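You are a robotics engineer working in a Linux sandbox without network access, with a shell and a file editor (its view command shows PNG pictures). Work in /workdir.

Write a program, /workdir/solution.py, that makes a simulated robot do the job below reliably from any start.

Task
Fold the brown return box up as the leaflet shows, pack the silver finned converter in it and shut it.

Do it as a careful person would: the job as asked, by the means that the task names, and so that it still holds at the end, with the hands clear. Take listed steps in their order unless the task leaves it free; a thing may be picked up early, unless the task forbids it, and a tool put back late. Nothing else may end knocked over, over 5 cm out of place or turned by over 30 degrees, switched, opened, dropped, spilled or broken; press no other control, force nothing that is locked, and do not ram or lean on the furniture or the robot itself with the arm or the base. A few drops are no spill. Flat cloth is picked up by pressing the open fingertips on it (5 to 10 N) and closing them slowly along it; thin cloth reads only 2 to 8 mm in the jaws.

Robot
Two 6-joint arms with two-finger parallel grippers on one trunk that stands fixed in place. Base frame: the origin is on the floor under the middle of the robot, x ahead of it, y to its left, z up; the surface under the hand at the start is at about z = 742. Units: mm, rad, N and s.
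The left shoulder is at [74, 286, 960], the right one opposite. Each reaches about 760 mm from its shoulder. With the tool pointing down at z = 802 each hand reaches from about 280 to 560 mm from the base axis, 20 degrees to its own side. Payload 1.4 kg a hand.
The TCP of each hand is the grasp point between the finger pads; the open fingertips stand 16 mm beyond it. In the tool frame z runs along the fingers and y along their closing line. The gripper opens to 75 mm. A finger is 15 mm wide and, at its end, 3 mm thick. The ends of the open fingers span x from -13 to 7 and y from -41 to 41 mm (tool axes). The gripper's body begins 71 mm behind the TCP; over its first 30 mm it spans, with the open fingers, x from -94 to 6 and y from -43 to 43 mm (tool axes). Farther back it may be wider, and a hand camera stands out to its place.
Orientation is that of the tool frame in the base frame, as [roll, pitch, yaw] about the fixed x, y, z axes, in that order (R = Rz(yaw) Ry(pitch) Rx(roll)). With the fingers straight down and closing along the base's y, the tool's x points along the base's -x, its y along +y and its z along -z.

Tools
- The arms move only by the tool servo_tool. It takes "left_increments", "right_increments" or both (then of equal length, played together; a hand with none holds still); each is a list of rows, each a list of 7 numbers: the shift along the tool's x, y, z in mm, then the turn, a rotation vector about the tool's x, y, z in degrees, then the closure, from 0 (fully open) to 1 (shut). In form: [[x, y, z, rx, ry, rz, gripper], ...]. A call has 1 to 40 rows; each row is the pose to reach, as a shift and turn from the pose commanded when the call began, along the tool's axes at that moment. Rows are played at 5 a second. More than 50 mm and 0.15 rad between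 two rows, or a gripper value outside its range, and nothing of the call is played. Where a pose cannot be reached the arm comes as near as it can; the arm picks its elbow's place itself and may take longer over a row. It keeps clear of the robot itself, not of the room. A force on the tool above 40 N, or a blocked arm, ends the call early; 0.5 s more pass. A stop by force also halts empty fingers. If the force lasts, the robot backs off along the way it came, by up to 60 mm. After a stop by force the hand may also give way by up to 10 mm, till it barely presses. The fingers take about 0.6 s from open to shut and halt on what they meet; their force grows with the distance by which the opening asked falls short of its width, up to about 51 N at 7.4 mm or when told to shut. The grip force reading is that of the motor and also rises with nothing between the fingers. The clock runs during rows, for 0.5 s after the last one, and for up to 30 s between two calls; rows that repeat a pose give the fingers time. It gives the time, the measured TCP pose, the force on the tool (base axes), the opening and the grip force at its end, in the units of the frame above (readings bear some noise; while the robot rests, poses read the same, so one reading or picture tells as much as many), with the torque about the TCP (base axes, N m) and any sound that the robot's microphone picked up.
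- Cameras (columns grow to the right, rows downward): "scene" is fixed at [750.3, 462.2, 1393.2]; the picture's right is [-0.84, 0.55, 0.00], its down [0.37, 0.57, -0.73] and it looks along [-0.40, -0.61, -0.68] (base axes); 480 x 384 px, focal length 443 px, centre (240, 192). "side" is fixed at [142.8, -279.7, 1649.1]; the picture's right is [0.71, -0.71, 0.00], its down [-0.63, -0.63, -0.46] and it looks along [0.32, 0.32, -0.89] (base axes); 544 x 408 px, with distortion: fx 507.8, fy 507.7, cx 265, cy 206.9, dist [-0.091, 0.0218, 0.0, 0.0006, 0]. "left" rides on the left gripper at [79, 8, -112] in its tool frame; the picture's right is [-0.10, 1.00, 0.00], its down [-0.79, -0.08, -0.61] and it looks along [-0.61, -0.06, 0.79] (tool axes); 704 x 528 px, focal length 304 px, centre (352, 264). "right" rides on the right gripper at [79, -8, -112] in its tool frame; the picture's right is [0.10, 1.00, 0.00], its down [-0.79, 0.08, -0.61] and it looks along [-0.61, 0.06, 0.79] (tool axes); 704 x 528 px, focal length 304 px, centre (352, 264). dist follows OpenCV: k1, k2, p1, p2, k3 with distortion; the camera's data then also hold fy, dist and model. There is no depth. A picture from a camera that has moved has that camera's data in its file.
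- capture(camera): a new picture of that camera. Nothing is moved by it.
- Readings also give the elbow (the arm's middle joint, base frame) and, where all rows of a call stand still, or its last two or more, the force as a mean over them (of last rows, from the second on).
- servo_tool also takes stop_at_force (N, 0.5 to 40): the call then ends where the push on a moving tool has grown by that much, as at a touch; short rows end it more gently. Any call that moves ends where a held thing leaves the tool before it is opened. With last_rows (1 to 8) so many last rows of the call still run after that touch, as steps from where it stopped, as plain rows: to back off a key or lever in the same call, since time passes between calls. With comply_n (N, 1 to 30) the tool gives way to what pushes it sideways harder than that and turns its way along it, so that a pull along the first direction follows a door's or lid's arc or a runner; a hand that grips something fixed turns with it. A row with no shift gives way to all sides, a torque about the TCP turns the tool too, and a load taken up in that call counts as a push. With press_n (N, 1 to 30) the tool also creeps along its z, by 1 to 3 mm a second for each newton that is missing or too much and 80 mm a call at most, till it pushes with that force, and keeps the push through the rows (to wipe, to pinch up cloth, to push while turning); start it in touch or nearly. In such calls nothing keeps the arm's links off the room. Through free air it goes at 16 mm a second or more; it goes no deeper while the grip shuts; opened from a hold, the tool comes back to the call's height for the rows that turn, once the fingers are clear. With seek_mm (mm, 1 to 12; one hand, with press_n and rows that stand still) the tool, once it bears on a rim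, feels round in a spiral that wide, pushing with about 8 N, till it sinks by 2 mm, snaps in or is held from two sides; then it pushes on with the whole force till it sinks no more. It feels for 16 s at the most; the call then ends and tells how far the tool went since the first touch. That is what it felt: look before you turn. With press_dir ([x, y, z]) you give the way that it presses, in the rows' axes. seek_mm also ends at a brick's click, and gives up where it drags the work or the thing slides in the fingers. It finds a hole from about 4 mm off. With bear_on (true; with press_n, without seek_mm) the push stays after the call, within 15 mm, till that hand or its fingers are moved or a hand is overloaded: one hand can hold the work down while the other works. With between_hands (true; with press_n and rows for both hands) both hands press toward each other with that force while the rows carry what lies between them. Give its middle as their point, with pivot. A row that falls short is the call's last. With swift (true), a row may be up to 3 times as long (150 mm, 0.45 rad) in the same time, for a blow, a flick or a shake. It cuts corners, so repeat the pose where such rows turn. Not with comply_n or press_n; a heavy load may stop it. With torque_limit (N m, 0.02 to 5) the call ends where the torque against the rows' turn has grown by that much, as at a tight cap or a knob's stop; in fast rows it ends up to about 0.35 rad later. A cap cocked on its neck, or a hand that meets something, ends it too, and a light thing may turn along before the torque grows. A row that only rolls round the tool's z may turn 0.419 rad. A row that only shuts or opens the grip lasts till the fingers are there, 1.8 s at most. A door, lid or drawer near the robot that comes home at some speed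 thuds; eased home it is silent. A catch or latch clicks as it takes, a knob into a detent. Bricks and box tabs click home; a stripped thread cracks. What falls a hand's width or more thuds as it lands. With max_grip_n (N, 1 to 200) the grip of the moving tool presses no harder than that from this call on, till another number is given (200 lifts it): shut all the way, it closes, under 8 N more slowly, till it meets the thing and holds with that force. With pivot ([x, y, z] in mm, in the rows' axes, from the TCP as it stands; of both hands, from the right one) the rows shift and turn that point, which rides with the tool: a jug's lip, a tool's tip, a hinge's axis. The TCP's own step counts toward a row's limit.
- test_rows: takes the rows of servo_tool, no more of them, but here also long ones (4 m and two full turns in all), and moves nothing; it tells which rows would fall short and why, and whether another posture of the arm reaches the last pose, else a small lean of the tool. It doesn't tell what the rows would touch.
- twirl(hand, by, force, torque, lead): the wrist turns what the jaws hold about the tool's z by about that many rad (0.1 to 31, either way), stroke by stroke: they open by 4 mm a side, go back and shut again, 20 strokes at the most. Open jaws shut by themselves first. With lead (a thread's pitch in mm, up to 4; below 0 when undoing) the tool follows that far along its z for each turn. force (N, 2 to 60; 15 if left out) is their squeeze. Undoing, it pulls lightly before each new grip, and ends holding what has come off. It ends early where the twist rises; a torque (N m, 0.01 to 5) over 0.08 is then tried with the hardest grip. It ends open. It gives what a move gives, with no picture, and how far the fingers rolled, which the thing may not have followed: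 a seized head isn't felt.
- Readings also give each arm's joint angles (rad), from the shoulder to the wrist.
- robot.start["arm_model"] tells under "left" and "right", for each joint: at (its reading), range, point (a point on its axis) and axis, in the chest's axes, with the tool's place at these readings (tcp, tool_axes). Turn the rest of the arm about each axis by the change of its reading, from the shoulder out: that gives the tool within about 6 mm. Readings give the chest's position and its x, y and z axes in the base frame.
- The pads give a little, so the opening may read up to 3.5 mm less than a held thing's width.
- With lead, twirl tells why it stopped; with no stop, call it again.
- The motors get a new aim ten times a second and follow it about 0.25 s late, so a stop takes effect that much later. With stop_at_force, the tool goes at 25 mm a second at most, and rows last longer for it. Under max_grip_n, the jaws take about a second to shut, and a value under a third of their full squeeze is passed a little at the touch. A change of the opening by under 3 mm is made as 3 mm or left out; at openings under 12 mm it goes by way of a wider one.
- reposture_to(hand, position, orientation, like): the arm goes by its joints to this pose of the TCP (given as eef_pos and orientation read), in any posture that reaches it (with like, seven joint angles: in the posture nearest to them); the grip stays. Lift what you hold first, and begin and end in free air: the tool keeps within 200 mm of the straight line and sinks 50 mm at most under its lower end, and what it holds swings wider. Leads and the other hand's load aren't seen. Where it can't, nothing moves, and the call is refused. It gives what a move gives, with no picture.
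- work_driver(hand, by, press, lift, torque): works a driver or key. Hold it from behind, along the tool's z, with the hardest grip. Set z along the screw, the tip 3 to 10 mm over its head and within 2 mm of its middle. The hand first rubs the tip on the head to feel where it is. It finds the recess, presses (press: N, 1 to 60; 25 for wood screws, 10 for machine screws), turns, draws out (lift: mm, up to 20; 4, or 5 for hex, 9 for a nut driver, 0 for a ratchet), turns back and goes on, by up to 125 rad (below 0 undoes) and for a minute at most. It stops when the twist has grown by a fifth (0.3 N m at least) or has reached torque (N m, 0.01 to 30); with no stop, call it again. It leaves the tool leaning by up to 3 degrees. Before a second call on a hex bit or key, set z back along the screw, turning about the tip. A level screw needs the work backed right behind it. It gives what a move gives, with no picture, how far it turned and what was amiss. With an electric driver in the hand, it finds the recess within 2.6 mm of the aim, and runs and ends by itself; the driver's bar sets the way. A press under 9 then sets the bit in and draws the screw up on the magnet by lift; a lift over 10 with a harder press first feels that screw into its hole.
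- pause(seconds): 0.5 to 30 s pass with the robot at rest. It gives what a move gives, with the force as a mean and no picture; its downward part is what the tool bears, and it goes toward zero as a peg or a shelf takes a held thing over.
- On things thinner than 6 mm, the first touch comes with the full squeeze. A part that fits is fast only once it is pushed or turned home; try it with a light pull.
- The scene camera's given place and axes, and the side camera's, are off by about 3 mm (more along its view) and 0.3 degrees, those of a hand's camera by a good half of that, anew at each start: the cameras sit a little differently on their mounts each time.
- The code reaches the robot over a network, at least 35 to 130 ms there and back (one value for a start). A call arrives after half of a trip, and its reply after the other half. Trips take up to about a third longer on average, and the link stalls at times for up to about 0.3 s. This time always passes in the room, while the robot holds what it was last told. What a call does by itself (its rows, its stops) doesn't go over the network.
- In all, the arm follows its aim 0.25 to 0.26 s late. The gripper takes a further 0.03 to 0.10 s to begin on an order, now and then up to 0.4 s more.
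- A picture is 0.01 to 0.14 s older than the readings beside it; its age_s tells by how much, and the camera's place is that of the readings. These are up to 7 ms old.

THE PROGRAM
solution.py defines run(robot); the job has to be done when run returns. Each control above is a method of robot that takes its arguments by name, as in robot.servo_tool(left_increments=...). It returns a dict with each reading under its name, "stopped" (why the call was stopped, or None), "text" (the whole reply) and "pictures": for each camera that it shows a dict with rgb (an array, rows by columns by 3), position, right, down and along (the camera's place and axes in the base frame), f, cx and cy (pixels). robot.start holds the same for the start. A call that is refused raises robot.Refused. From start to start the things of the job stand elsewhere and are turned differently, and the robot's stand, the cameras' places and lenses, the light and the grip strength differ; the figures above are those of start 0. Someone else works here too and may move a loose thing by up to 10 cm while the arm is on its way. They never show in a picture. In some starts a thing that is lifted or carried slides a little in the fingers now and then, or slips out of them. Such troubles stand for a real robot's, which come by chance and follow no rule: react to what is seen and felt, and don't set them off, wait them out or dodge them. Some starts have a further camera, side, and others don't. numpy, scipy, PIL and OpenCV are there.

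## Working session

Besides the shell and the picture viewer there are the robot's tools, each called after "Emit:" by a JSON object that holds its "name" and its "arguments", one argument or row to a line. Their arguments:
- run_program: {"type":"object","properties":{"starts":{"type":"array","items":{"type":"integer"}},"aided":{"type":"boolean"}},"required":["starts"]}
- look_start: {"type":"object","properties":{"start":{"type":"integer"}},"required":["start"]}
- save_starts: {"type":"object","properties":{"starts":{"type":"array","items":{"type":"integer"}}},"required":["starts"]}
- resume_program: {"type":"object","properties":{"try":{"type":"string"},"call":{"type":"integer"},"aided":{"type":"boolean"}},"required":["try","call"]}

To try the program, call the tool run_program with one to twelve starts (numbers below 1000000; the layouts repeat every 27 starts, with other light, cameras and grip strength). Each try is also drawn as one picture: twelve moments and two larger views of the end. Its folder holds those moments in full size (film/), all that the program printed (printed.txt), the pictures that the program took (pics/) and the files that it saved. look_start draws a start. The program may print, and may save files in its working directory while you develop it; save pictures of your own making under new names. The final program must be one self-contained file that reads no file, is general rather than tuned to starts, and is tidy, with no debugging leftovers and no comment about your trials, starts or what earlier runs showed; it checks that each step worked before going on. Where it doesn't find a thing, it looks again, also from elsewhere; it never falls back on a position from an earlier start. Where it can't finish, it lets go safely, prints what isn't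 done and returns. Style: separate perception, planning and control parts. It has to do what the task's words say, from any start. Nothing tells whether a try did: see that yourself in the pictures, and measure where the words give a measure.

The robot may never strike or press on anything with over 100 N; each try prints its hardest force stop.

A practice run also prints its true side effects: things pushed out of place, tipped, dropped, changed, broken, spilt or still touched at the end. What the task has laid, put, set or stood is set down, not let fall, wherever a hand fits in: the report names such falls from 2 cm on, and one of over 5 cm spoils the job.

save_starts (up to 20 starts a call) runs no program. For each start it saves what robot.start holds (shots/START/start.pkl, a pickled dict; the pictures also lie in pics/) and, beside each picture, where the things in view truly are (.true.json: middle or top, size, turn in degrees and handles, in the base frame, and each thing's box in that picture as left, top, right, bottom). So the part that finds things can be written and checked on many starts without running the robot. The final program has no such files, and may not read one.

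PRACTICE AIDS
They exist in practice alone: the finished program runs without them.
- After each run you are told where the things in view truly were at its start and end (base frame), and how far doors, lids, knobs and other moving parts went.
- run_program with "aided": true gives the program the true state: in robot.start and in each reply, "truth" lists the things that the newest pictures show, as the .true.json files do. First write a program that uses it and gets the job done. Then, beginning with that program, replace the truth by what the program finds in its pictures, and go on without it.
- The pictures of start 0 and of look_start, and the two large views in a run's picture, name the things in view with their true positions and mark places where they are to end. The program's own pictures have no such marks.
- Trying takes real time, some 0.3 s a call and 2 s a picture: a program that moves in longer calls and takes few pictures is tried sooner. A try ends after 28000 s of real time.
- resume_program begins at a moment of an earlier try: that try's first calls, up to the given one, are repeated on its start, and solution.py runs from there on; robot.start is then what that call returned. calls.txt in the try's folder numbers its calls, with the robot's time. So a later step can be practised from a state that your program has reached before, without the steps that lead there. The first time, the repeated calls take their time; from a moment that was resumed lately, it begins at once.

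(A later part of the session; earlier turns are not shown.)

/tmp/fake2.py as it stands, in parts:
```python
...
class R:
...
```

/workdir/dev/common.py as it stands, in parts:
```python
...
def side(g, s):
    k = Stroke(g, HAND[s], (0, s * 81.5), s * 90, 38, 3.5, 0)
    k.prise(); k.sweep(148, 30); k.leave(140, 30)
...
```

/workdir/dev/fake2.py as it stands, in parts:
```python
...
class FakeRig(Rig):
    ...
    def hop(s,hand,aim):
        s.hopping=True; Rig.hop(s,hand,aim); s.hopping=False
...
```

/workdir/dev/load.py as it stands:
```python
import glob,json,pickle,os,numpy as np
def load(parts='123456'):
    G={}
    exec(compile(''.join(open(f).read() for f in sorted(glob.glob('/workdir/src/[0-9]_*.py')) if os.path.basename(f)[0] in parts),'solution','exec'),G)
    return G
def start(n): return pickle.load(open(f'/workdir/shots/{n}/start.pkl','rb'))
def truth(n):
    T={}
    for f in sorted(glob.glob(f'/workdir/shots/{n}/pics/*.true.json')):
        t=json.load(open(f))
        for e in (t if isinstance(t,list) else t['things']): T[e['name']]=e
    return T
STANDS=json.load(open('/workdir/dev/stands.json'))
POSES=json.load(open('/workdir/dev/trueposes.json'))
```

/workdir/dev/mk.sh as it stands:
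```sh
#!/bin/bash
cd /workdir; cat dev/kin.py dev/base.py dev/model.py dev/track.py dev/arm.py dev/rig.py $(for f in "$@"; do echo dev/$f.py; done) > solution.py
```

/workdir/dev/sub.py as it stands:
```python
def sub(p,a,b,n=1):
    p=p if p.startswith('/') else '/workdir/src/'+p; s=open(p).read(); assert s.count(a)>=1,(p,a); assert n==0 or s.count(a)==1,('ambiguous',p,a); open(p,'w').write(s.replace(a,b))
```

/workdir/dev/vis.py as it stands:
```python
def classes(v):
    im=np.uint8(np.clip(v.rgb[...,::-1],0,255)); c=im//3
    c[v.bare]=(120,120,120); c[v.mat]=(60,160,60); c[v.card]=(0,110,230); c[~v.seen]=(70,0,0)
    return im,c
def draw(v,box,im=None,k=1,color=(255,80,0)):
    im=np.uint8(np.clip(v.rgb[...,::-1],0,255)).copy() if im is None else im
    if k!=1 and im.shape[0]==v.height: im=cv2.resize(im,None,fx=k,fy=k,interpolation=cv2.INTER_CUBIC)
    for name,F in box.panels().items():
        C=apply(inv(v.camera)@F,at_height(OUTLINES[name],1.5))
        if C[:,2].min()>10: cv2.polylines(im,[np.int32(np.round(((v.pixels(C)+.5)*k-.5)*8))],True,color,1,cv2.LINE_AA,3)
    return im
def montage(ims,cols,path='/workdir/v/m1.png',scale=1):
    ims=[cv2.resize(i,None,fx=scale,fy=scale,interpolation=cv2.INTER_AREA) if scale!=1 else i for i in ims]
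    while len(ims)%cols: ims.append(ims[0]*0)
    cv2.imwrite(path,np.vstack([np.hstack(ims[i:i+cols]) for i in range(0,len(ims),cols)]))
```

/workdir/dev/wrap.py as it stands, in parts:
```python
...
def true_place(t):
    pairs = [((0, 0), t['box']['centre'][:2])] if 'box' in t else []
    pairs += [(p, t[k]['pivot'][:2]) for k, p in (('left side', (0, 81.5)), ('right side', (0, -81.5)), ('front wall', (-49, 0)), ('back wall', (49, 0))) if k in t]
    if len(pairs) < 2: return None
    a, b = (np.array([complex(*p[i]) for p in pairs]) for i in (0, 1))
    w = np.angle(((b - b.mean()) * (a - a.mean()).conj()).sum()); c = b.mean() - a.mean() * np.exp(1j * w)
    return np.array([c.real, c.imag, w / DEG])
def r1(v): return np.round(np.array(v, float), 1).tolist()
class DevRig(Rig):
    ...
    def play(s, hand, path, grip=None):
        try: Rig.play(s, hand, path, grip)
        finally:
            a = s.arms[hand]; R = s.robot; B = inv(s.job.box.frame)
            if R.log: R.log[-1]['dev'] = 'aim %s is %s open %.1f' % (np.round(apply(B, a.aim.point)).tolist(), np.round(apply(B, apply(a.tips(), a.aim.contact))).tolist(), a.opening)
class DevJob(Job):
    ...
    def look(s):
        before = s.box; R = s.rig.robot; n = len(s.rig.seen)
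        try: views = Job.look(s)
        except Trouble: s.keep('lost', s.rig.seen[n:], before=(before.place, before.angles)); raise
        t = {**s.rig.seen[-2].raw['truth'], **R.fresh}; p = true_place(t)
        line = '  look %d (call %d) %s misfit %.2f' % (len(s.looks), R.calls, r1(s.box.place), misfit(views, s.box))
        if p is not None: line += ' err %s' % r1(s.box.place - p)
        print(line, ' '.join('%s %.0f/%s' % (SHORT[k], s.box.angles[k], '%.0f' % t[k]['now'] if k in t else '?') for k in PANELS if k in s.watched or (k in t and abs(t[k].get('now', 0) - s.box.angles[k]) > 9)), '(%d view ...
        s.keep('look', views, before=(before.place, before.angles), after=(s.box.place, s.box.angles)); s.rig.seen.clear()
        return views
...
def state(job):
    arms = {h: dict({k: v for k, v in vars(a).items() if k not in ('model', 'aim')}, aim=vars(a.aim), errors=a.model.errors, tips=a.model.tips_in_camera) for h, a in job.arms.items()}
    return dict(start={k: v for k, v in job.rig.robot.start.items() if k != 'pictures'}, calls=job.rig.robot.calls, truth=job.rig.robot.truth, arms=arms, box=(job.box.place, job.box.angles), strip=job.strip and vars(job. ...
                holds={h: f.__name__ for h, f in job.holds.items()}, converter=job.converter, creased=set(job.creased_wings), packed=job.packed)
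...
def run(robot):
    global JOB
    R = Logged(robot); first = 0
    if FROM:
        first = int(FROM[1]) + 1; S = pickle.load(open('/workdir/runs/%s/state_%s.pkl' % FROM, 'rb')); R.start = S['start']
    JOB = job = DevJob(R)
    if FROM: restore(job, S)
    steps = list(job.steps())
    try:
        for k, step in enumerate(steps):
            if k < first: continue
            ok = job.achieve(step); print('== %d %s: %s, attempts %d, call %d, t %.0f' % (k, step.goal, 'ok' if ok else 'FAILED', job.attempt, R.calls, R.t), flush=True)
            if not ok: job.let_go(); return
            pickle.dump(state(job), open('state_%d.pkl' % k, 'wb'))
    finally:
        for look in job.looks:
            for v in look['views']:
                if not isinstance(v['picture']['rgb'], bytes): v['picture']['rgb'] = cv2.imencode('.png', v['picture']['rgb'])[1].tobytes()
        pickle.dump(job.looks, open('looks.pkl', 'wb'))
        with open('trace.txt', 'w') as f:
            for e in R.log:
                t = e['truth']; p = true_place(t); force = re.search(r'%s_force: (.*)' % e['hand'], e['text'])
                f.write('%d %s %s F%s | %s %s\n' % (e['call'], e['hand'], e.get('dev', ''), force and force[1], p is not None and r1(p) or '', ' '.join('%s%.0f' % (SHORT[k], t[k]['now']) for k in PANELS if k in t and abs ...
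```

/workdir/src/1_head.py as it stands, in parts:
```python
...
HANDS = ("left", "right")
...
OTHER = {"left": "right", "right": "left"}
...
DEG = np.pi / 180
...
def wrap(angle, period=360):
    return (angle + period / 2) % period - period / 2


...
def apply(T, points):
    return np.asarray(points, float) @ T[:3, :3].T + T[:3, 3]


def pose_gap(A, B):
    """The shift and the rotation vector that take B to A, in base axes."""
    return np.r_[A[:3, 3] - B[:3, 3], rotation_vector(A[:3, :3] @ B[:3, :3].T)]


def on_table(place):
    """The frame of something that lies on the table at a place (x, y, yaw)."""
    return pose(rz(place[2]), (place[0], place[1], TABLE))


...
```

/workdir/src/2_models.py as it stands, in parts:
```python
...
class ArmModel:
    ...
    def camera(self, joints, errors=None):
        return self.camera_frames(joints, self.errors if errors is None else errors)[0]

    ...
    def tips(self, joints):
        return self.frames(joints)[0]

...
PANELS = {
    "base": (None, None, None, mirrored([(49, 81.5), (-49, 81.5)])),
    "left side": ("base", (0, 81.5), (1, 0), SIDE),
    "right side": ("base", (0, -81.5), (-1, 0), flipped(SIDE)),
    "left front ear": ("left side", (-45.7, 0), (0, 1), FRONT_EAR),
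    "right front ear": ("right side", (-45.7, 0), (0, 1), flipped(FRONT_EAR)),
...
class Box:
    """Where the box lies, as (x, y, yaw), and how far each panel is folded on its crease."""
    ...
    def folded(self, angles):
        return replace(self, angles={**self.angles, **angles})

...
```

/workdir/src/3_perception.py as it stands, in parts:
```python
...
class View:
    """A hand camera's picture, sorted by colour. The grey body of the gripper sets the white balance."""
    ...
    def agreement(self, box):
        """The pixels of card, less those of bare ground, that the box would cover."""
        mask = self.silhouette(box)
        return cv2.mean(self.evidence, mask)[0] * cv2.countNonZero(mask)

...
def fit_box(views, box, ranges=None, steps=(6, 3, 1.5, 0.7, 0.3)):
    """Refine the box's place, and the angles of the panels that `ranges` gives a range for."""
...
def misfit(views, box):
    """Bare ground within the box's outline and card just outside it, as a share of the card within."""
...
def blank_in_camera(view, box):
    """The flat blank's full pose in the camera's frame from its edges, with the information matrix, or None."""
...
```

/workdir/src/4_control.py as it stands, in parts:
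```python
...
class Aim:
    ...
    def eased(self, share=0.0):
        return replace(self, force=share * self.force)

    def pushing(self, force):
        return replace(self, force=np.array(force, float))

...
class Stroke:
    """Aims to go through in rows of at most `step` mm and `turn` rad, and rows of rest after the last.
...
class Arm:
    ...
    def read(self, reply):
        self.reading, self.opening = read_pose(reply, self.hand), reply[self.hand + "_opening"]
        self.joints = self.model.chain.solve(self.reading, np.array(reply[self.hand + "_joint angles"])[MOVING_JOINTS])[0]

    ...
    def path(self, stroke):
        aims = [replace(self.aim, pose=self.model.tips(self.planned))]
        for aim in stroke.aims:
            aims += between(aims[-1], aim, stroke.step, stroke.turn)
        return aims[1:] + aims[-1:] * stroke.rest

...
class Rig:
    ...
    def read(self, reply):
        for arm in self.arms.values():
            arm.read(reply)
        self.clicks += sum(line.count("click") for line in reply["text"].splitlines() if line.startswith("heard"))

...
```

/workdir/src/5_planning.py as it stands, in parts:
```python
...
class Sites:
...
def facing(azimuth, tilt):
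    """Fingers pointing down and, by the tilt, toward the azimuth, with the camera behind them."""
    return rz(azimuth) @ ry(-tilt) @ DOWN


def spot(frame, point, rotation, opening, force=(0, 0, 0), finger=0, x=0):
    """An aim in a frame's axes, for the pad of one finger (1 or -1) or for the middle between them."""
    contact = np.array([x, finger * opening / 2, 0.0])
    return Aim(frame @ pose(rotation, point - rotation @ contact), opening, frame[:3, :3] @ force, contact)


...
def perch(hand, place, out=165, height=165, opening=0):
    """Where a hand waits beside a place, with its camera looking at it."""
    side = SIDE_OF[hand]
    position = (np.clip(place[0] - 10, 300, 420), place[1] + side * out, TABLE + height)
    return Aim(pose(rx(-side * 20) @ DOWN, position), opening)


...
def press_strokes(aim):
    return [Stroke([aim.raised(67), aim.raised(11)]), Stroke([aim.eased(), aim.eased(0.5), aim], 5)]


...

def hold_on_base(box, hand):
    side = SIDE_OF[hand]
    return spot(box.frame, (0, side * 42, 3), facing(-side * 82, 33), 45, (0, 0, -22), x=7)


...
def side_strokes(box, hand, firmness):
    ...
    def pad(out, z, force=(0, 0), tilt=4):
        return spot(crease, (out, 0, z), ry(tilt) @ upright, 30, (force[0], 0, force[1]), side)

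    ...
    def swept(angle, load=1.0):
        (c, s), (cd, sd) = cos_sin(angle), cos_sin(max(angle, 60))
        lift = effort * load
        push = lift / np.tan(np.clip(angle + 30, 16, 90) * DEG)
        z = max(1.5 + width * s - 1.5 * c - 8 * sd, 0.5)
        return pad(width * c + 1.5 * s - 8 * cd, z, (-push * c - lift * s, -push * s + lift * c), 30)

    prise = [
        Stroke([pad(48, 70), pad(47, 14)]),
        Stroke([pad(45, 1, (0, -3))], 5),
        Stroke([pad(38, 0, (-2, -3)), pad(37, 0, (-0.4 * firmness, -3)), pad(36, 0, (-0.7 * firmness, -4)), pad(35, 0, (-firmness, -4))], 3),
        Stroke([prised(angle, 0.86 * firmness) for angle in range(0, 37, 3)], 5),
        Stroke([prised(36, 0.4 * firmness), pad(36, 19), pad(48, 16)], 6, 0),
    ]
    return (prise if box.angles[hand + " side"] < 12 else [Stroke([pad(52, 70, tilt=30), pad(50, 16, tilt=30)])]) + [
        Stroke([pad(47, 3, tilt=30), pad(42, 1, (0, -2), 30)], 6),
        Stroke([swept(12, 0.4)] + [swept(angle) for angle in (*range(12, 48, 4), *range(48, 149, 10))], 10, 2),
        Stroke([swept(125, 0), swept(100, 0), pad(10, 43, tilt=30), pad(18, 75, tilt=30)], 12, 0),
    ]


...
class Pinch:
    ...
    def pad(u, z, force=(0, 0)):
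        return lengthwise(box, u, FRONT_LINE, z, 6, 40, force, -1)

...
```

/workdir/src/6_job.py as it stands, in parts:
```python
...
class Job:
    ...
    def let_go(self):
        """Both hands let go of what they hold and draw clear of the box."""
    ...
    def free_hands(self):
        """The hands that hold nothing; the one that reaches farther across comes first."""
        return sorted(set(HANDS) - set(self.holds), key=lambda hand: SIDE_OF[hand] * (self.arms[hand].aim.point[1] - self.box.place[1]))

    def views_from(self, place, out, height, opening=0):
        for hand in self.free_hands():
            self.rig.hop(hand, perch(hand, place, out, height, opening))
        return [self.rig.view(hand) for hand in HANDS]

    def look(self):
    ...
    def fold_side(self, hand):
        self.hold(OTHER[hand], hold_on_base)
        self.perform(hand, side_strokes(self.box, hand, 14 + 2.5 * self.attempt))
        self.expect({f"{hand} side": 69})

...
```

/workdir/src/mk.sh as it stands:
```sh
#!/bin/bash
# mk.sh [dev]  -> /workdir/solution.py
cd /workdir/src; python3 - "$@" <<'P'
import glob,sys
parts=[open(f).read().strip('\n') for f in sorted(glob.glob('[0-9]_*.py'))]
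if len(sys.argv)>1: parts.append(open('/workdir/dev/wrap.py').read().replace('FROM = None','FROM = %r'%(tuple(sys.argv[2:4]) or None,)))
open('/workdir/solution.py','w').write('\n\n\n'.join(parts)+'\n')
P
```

View /workdir/runs/064_start1/film.png

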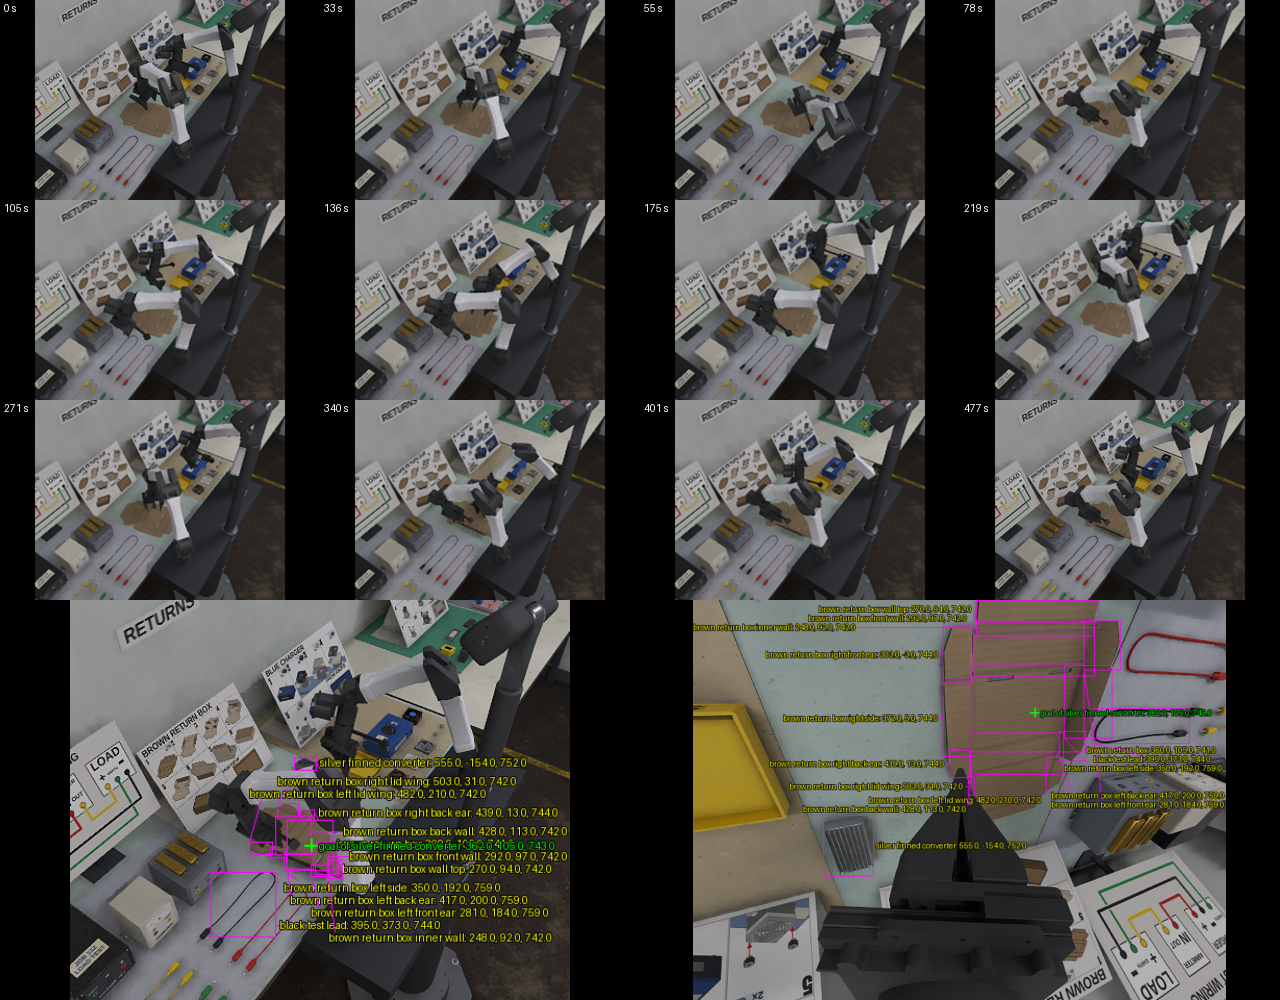

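```bash
cd /workdir; cat > dev/looks.py <<'E'
import sys; sys.path.insert(0,'/workdir/dev')
from load import *
G=load(); globals().update(G); exec(open('/workdir/dev/vis.py').read())
exec('def true_place'+open('/workdir/dev/wrap.py').read().split('def true_place')[1].split('class DevRig')[0])
def looks(run): return pickle.load(open(glob.glob(f'/workdir/runs/{run}*/looks.pkl')[0],'rb'))
def view(v):
    p=dict(v['picture']); p['rgb']=cv2.imdecode(np.frombuffer(p['rgb'],np.uint8),1); V=View(p,v['hand'],v['joints'],v['camera']); V.raw=v; return V
def views(look): return [view(v) for v in look['views']]
def true_angles(look):
    t={}; [t.update(v['truth']) for v in look['views']]; t={**look['truth'],**t}
    return {k:t[k]['now'] for k in PANELS if k in t and 'now' in t[k]}
def true_box(look):
    t={}; [t.update(v['truth']) for v in look['views']]; return true_place(t)
E
cat > /tmp/t5.py <<'E'
exec(open('/workdir/dev/looks.py').read())
L=looks('064'); ims=[]
for k in (12,13,14,15,16):
    l=L[k]; V=views(l); b=Box(*l['before']).folded(true_angles(l)); t=true_box(l)
    for v in V:
        f=fit_box([v],b); print(k,v.hand,l['holds'],r1(f.place-t),'%.2f'%misfit([v],f))
        if k==13 or k==12:
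            r=blank_in_camera(v,f)
            if r: 
                cam=on_table(t+(4.2,-.6,-.6))@inv(r[0]); g=pose_gap(cam,v.camera); print('    true cam - model',r1(g[:3]),r1(g[3:]/DEG))
    if k in(13,14,15): ims+=[draw(v,Box(*l['after'])) for v in V]
montage(ims,2,scale=.9)
E
python3 /tmp/t5.py
```

```text
12 left ['right'] [4.5, -1.7, -0.4] 0.01
    true cam - model [1.1, 0.7, -0.5] [-0.0, -0.0, -0.2]
12 right ['right'] [3.7, -0.2, -0.4] 0.01
    true cam - model [0.1, 0.1, -0.3] [-0.0, -0.2, -0.4]
13 left ['right'] [4.9, -2.0, -0.4] 0.01
    true cam - model [0.8, 0.7, -0.5] [-0.0, -0.1, -0.2]
13 right ['right'] [-0.1, -7.7, -0.4] 0.05
    true cam - model [4.7, 4.2, 2.0] [1.2, -1.2, -0.5]
14 left ['right'] [5.9, 0.9, -0.4] 0.01
14 right ['right'] [-0.8, -6.2, -0.4] 0.05
15 left ['left'] [6.0, -1.5, -0.4] 0.01
15 right ['left'] [5.4, 0.0, -0.6] 0.01
16 left ['left'] [6.0, 8.4, 1.2] 0.06
16 right ['left'] [6.0, 0.2, -0.4] 0.01
```

View /workdir/v/m1.png

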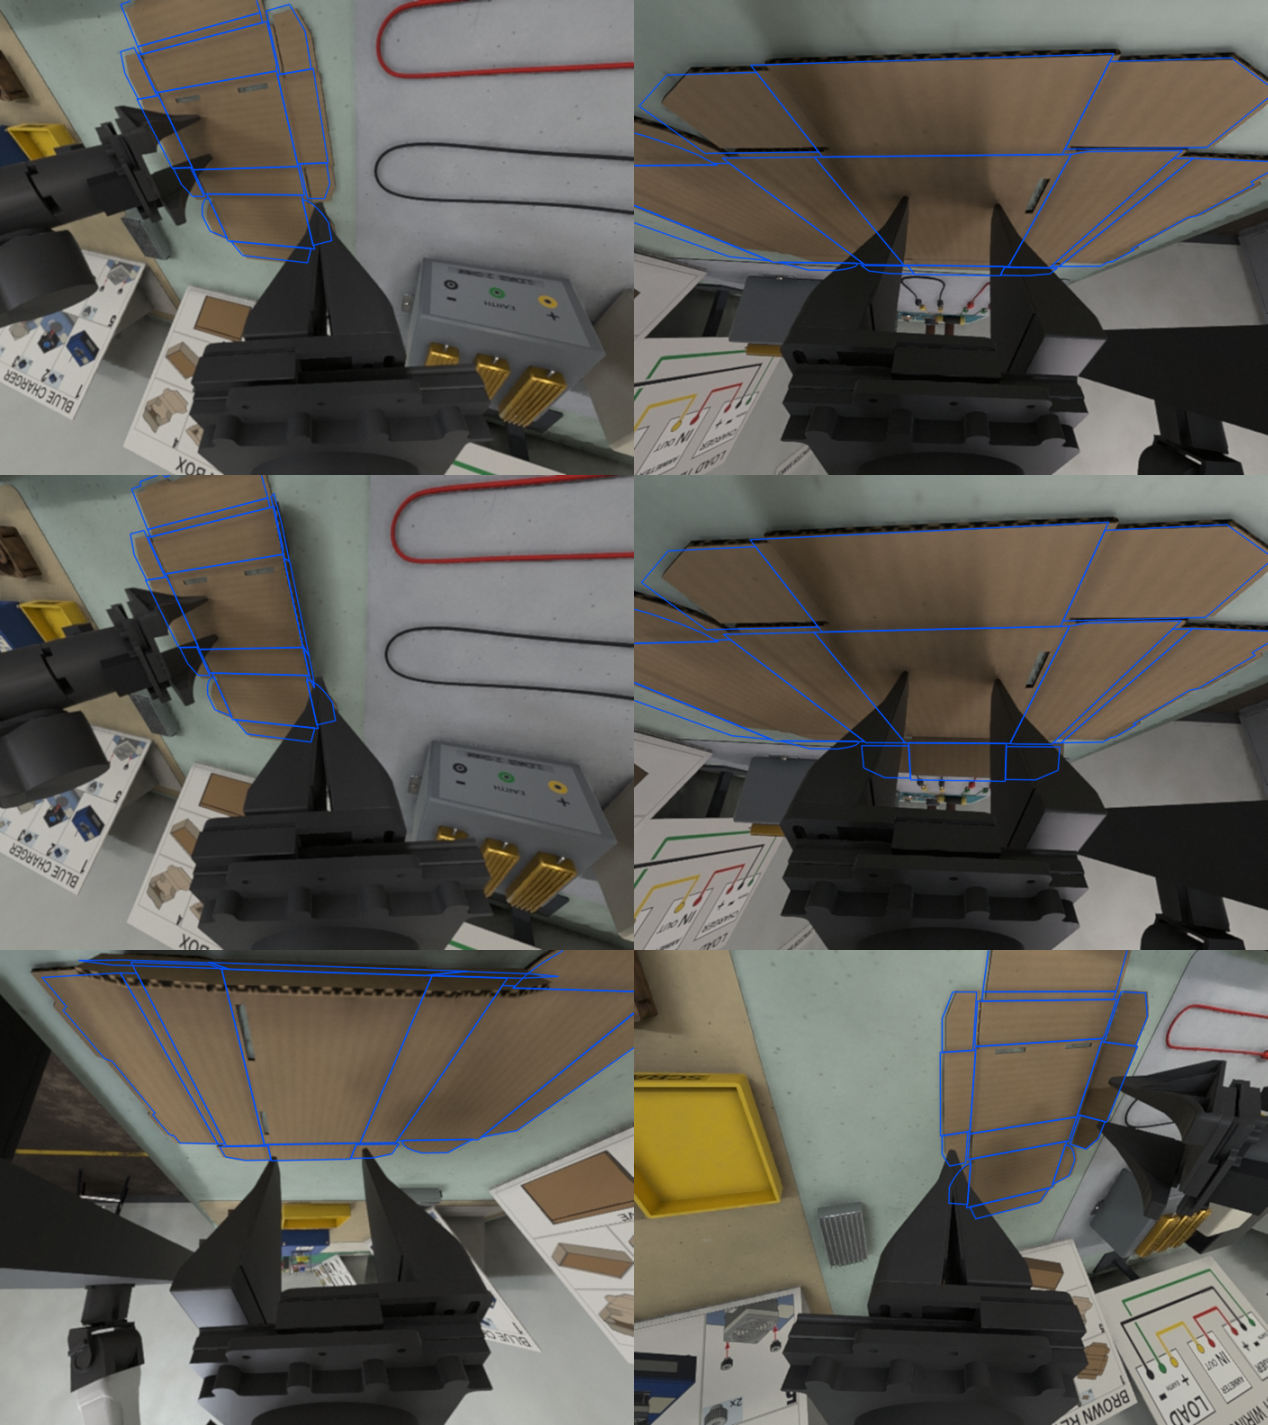

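```bash
cd /workdir; python3 - <<'E'
import sys; sys.path.insert(0,'/workdir/dev')
from sub import sub
sub('6_job.py','''        for hand in self.free_hands():
            self.rig.hop(hand, perch(hand, place, out, height, opening))
        return [self.rig.view(hand) for hand in HANDS]
''','''        """Views by the free hands alone: an arm under load bends, which puts its camera off."""
        hands = self.free_hands()
        for hand in hands:
            self.rig.hop(hand, perch(hand, place, out, height, opening))
        return [self.rig.view(hand) for hand in hands]
''')
sub('5_planning.py','''    return spot(box.frame, (0, side * 42, 3), facing(-side * 82, 33), 45, (0, 0, -22), x=7)''','''    return spot(box.frame, (0, side * 52, 3), facing(-side * 82, 33), 45, (0, -side * 7, -22), x=7)''')
sub('5_planning.py','''def hold_on_base(box, hand):
''','''def hold_on_base(box, hand):
    """The holder also pushes across the base, against the finger that prises the far side."""
''')
sub('5_planning.py','''Stroke([aim.eased(), aim.eased(0.5), aim], 5)]''','''Stroke([aim.eased(), aim.pushing(aim.force * (0, 0, 0.5)), aim], 5)]''')
sub('5_planning.py','''        Stroke([pad(47, 3, tilt=30), pad(42, 1, (0, -2), 30)], 6),
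        Stroke([swept(12, 0.4)] + [swept(angle) for angle in (*range(12, 48, 4), *range(48, 149, 10))], 10, 2),''','''        Stroke([pad(48, 3, tilt=30), pad(45, 0, (0, -4), 30), pad(34, 0, (-3, -4), 30), pad(32, 0, (-4, -3), 30)], 3),
        Stroke([swept(angle) for angle in (*range(16, 48, 4), *range(48, 149, 10))], 10, 2),''')
sub('6_job.py','14 + 2.5 * self.attempt','18 + self.attempt')
sub('/workdir/dev/wrap.py',"""force = re.search(r'%s_force: (.*)' % e['hand'], e['text'])
                f.write('%d %s %s F%s | %s %s\\n' % (e['call'], e['hand'], e.get('dev', ''), force and force[1], p""","""force = [re.search(r'%s_force: (.*)' % h, e['text']) for h in (e['hand'], OTHER.get(e['hand']))]
                f.write('%d %s %s F%s | %s %s\\n' % (e['call'], str(e['hand'])[0], e.get('dev', ''), ' o'.join(x[1].replace(',', '') for x in force if x), p""")
sub('/workdir/dev/wrap.py',"(np.round(apply(B, a.aim.point)).tolist(), np.round(apply(B, apply(a.tips(), a.aim.contact))).tolist(), a.opening)","(*('(%d %d %d)' % tuple(np.round(apply(B, p))) for p in (a.aim.point, apply(a.tips(), a.aim.contact))), a.opening)")
sub('/workdir/dev/wrap.py',"t = {**s.rig.seen[-2].raw['truth'], **R.fresh}","t = {**views[0].raw['truth'], **R.fresh}")
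sub('/workdir/dev/wrap.py',"'(%d views)' % (len(s.rig.seen) - n) * (len(s.rig.seen) - n > 2))","'(%d views)' % (len(s.rig.seen) - n) * (len(s.rig.seen) - n > len(views)))")
sub('/workdir/dev/wrap.py',"""            if not ok: job.let_go(); return
""","""            if not ok: job.let_go(); return
            if k == int(os.environ.get('LAST', LAST)): pickle.dump(state(job), open('state_%d.pkl' % k, 'wb')); return
""".replace("int(os.environ.get('LAST', LAST))","LAST"))
sub('/workdir/dev/wrap.py',"FROM = None\n","FROM = None\nLAST = None\n")
sub('/workdir/src/mk.sh',"""%(tuple(sys.argv[2:4]) or None,)))""","""%(tuple(sys.argv[2:4]) or None,)).replace('LAST = None','LAST = %s'%os.environ.get('LAST')))""")
sub('/workdir/src/mk.sh',"import glob,sys","import glob,sys,os")
E
python3 dev/fake2.py 1 4; src/mk.sh dev 064_start1 2
```

```text
start 1 [200, -200]
start 4 [150, -100]
```

Emit:
{"name": "resume_program", "arguments": {
  "try": "064_start1",
  "call": 182,
  "aided": true
}}

```text
start 1: the program ran to its end; ended at 384 s after 36 calls; force stops 0; side effects: none; picture: runs/065_start1/film.png
truly, at the start (base frame, mm): brown return box middle [386.0, 92.0, 741.0], turned -77.0 degrees; silver finned converter middle [328.0, -132.0, 752.0], turned 17.0 degrees; brown return box inside top [387.0, 93.0, 743.0], turned -77.0 degrees; brown return box left side middle [364.0, 191.0, 741.0], turned to 0.0 degrees (shut 90.0, open 0.0); brown return box left front ear middle [296.0, 175.0, 741.0], turned to -0.0 degrees (shut 90.0, open 0.0); brown return box right front ear middle [340.0, -21.0, 741.0], turned to -0.0 degrees (shut 90.0, open 0.0); brown return box left back ear middle [430.0, 205.0, 741.0], turned to 0.0 degrees (shut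 90.0, open 0.0); brown return box front wall middle [319.0, 77.0, 741.0], turned to -0.0 degrees (shut 90.0, open 0.0); brown return box wall top middle [297.0, 73.0, 741.0], turned to -0.0 degrees (shut 90.0, open 0.0); brown return box back wall middle [452.0, 107.0, 741.0], turned to 0.0 degrees (shut 90.0, open 0.0); brown return box inner wall middle [276.0, 68.0, 741.0], turned to 0.0 degrees (shut 90.0, open 0.0); brown return box right side middle [408.0, -6.0, 741.0], turned to 0.0 degrees (shut 90.0, open 0.0); brown return box left lid wing middle [497.0, 209.0, 741.0], turned to 0.0 degrees (shut 90.0, open 0.0); brown return box lid middle [514.0, 121.0, 741.0], turned to 0.0 degrees (shut 90.0, open 0.0); burnt fan middle [279.0, -280.0, 754.0], turned -96.0 degrees; tray middle [410.0, -260.0, 754.0], turned -90.0 degrees
truly, at the end (base frame, mm): brown return box middle [359.0, 97.0, 741.0], turned -84.0 degrees; silver finned converter middle [555.0, -154.0, 752.0], turned 1.0 degrees; brown return box inside top [360.0, 97.0, 743.0], turned -84.0 degrees; brown return box right side middle [369.0, -3.0, 742.0], turned to 0.3 degrees (shut 90.0, open 0.0); brown return box right front ear middle [300.0, -10.0, 742.0], turned to 0.0 degrees (shut 90.0, open 0.0); brown return box right back ear middle [436.0, 4.0, 742.0], turned to 0.3 degrees (shut 90.0, open 0.0); brown return box front wall middle [291.0, 90.0, 742.0], turned to 0.2 degrees (shut 90.0, open 0.0); brown return box back wall middle [427.0, 104.0, 742.0], turned to 0.1 degrees (shut 90.0, open 0.0); brown return box wall top middle [269.0, 87.0, 742.0], turned to -0.0 degrees (shut 90.0, open 0.0); brown return box inner wall middle [247.0, 85.0, 742.0], turned to -0.0 degrees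 (shut 90.0, open 0.0); brown return box right lid wing middle [501.0, 21.0, 742.0], turned to -0.0 degrees (shut 90.0, open 0.0); brown return box left side middle [348.0, 197.0, 742.0], turned to 0.7 degrees (shut 90.0, open 0.0); brown return box lid middle [489.0, 111.0, 742.0], turned to -0.1 degrees (shut 90.0, open 0.0); brown return box left back ear middle [415.0, 204.0, 742.0], turned to 0.3 degrees (shut 90.0, open 0.0); brown return box left front ear middle [279.0, 190.0, 742.0], turned to -0.0 degrees (shut 90.0, open 0.0); black test lead middle [395.0, 373.0, 744.0]
truly, parts that move: brown return box left side turns from 90 (shut) to 0 (open) degrees: 0 at the start, 0 to 0.8 on the way, 0.7 at the end; brown return box left front ear turns from 90 (shut) to 0 (open) degrees: -0 at the start, -0 to -0 on the way, -0 at the end; brown return box right front ear turns from 90 (shut) to 0 (open) degrees: -0 at the start, -0 to -0 on the way, 0 at the end; brown return box left back ear turns from 90 (shut) to 0 (open) degrees: 0 at the start, 0 to 0.3 on the way, 0.3 at the end; brown return box front wall turns from 90 (shut) to 0 (open) degrees: -0 at the start, -0 to 0.2 on the way, 0.2 at the end; brown return box wall top turns from 90 (shut) to 0 (open) degrees: -0 at the start, -0 to -0 on the way, -0 at the end; brown return box back wall turns from 90 (shut) to 0 (open) degrees: 0 at the start, 0 to 0.2 on the way, 0.1 at the end; brown return box inner wall turns from 90 (shut) to 0 (open) degrees: 0 at the start, 0 to 0 on the way, -0 at the end
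  look 0 (call 184) [363.4, 92.7, 4.8] misfit 0.01 err [4.8, 0.5, -0.4] ls 14/0 
  look 1 (call 187) [363.4, 92.7, 4.8] misfit 0.01 err [4.8, 0.5, -0.4] ls 14/0 
  look 2 (call 194) [363.1, 95.2, 4.8] misfit 0.01 err [4.7, 1.4, -0.4] ls 16/1 
  look 3 (call 201) [363.1, 95.9, 4.8] misfit 0.01 err [4.7, 0.9, -1.1] ls 16/1 
  look 4 (call 208) [363.1, 96.9, 5.2] misfit 0.01 err [4.7, 0.9, -0.8] ls 14/1 
  look 5 (call 215) [363.1, 98.4, 5.4] misfit 0.01 err [4.9, 1.4, -0.5] ls 14/1 
== 3 fold up the left side: FAILED, attempts 3, call 215, t 379
```

```bash
cd /workdir; cat > /tmp/t5.py <<'E'
exec(open('/workdir/dev/looks.py').read())
L=looks('065'); l=L[0]; v=views(l)[0]; b=Box(*l['after']); print(r1(v.camera[:3,3]))
for a in range(0,40,4): print(a,v.agreement(b.folded({'left side':a})))
im,c=classes(v)
montage([draw(v,b,im,2)[:620,300:1000],draw(v,b.folded({'left side':0}),c,2)[:620,300:1000]],2)
E
python3 /tmp/t5.py
```

```text
[273.2, 305.8, 1017.8]
0 44535.99999999999
4 44726.0
8 44973.0
12 45091.0
16 45048.0
20 44706.0
24 44318.0
28 43894.99999999999
32 43410.0
36 42873.0
```

View /workdir/v/m1.png

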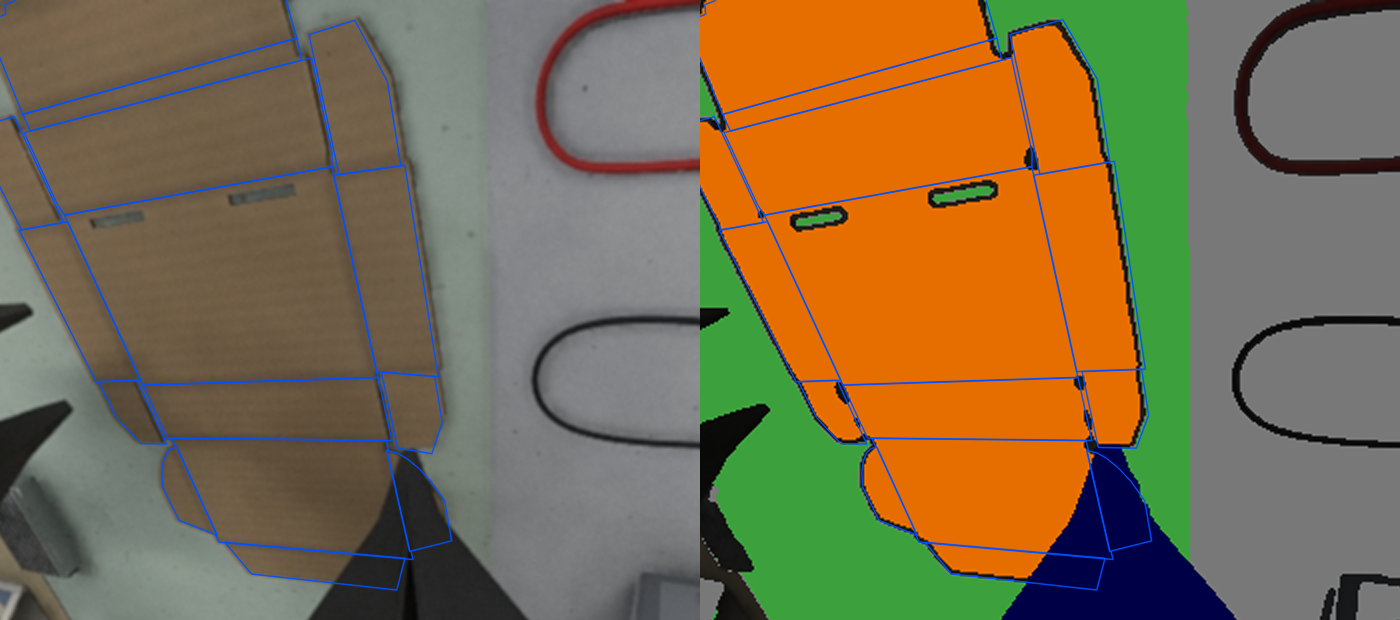

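```bash
cd /workdir; wc -l src/*.py; cat src/mk.sh
```

```text
  124 src/1_head.py
  219 src/2_models.py
  286 src/3_perception.py
  240 src/4_control.py
  493 src/5_planning.py
  417 src/6_job.py
 1779 total
#!/bin/bash
# mk.sh [dev]  -> /workdir/solution.py
cd /workdir/src; python3 - "$@" <<'P'
import glob,sys,os
parts=[open(f).read().strip('\n') for f in sorted(glob.glob('[0-9]_*.py'))]
if len(sys.argv)>1: parts.append(open('/workdir/dev/wrap.py').read().replace('FROM = None','FROM = %r'%(tuple(sys.argv[2:4]) or None,)).replace('LAST = None','LAST = %s'%os.environ.get('LAST')))
open('/workdir/solution.py','w').write('\n\n\n'.join(parts)+'\n')
P
```

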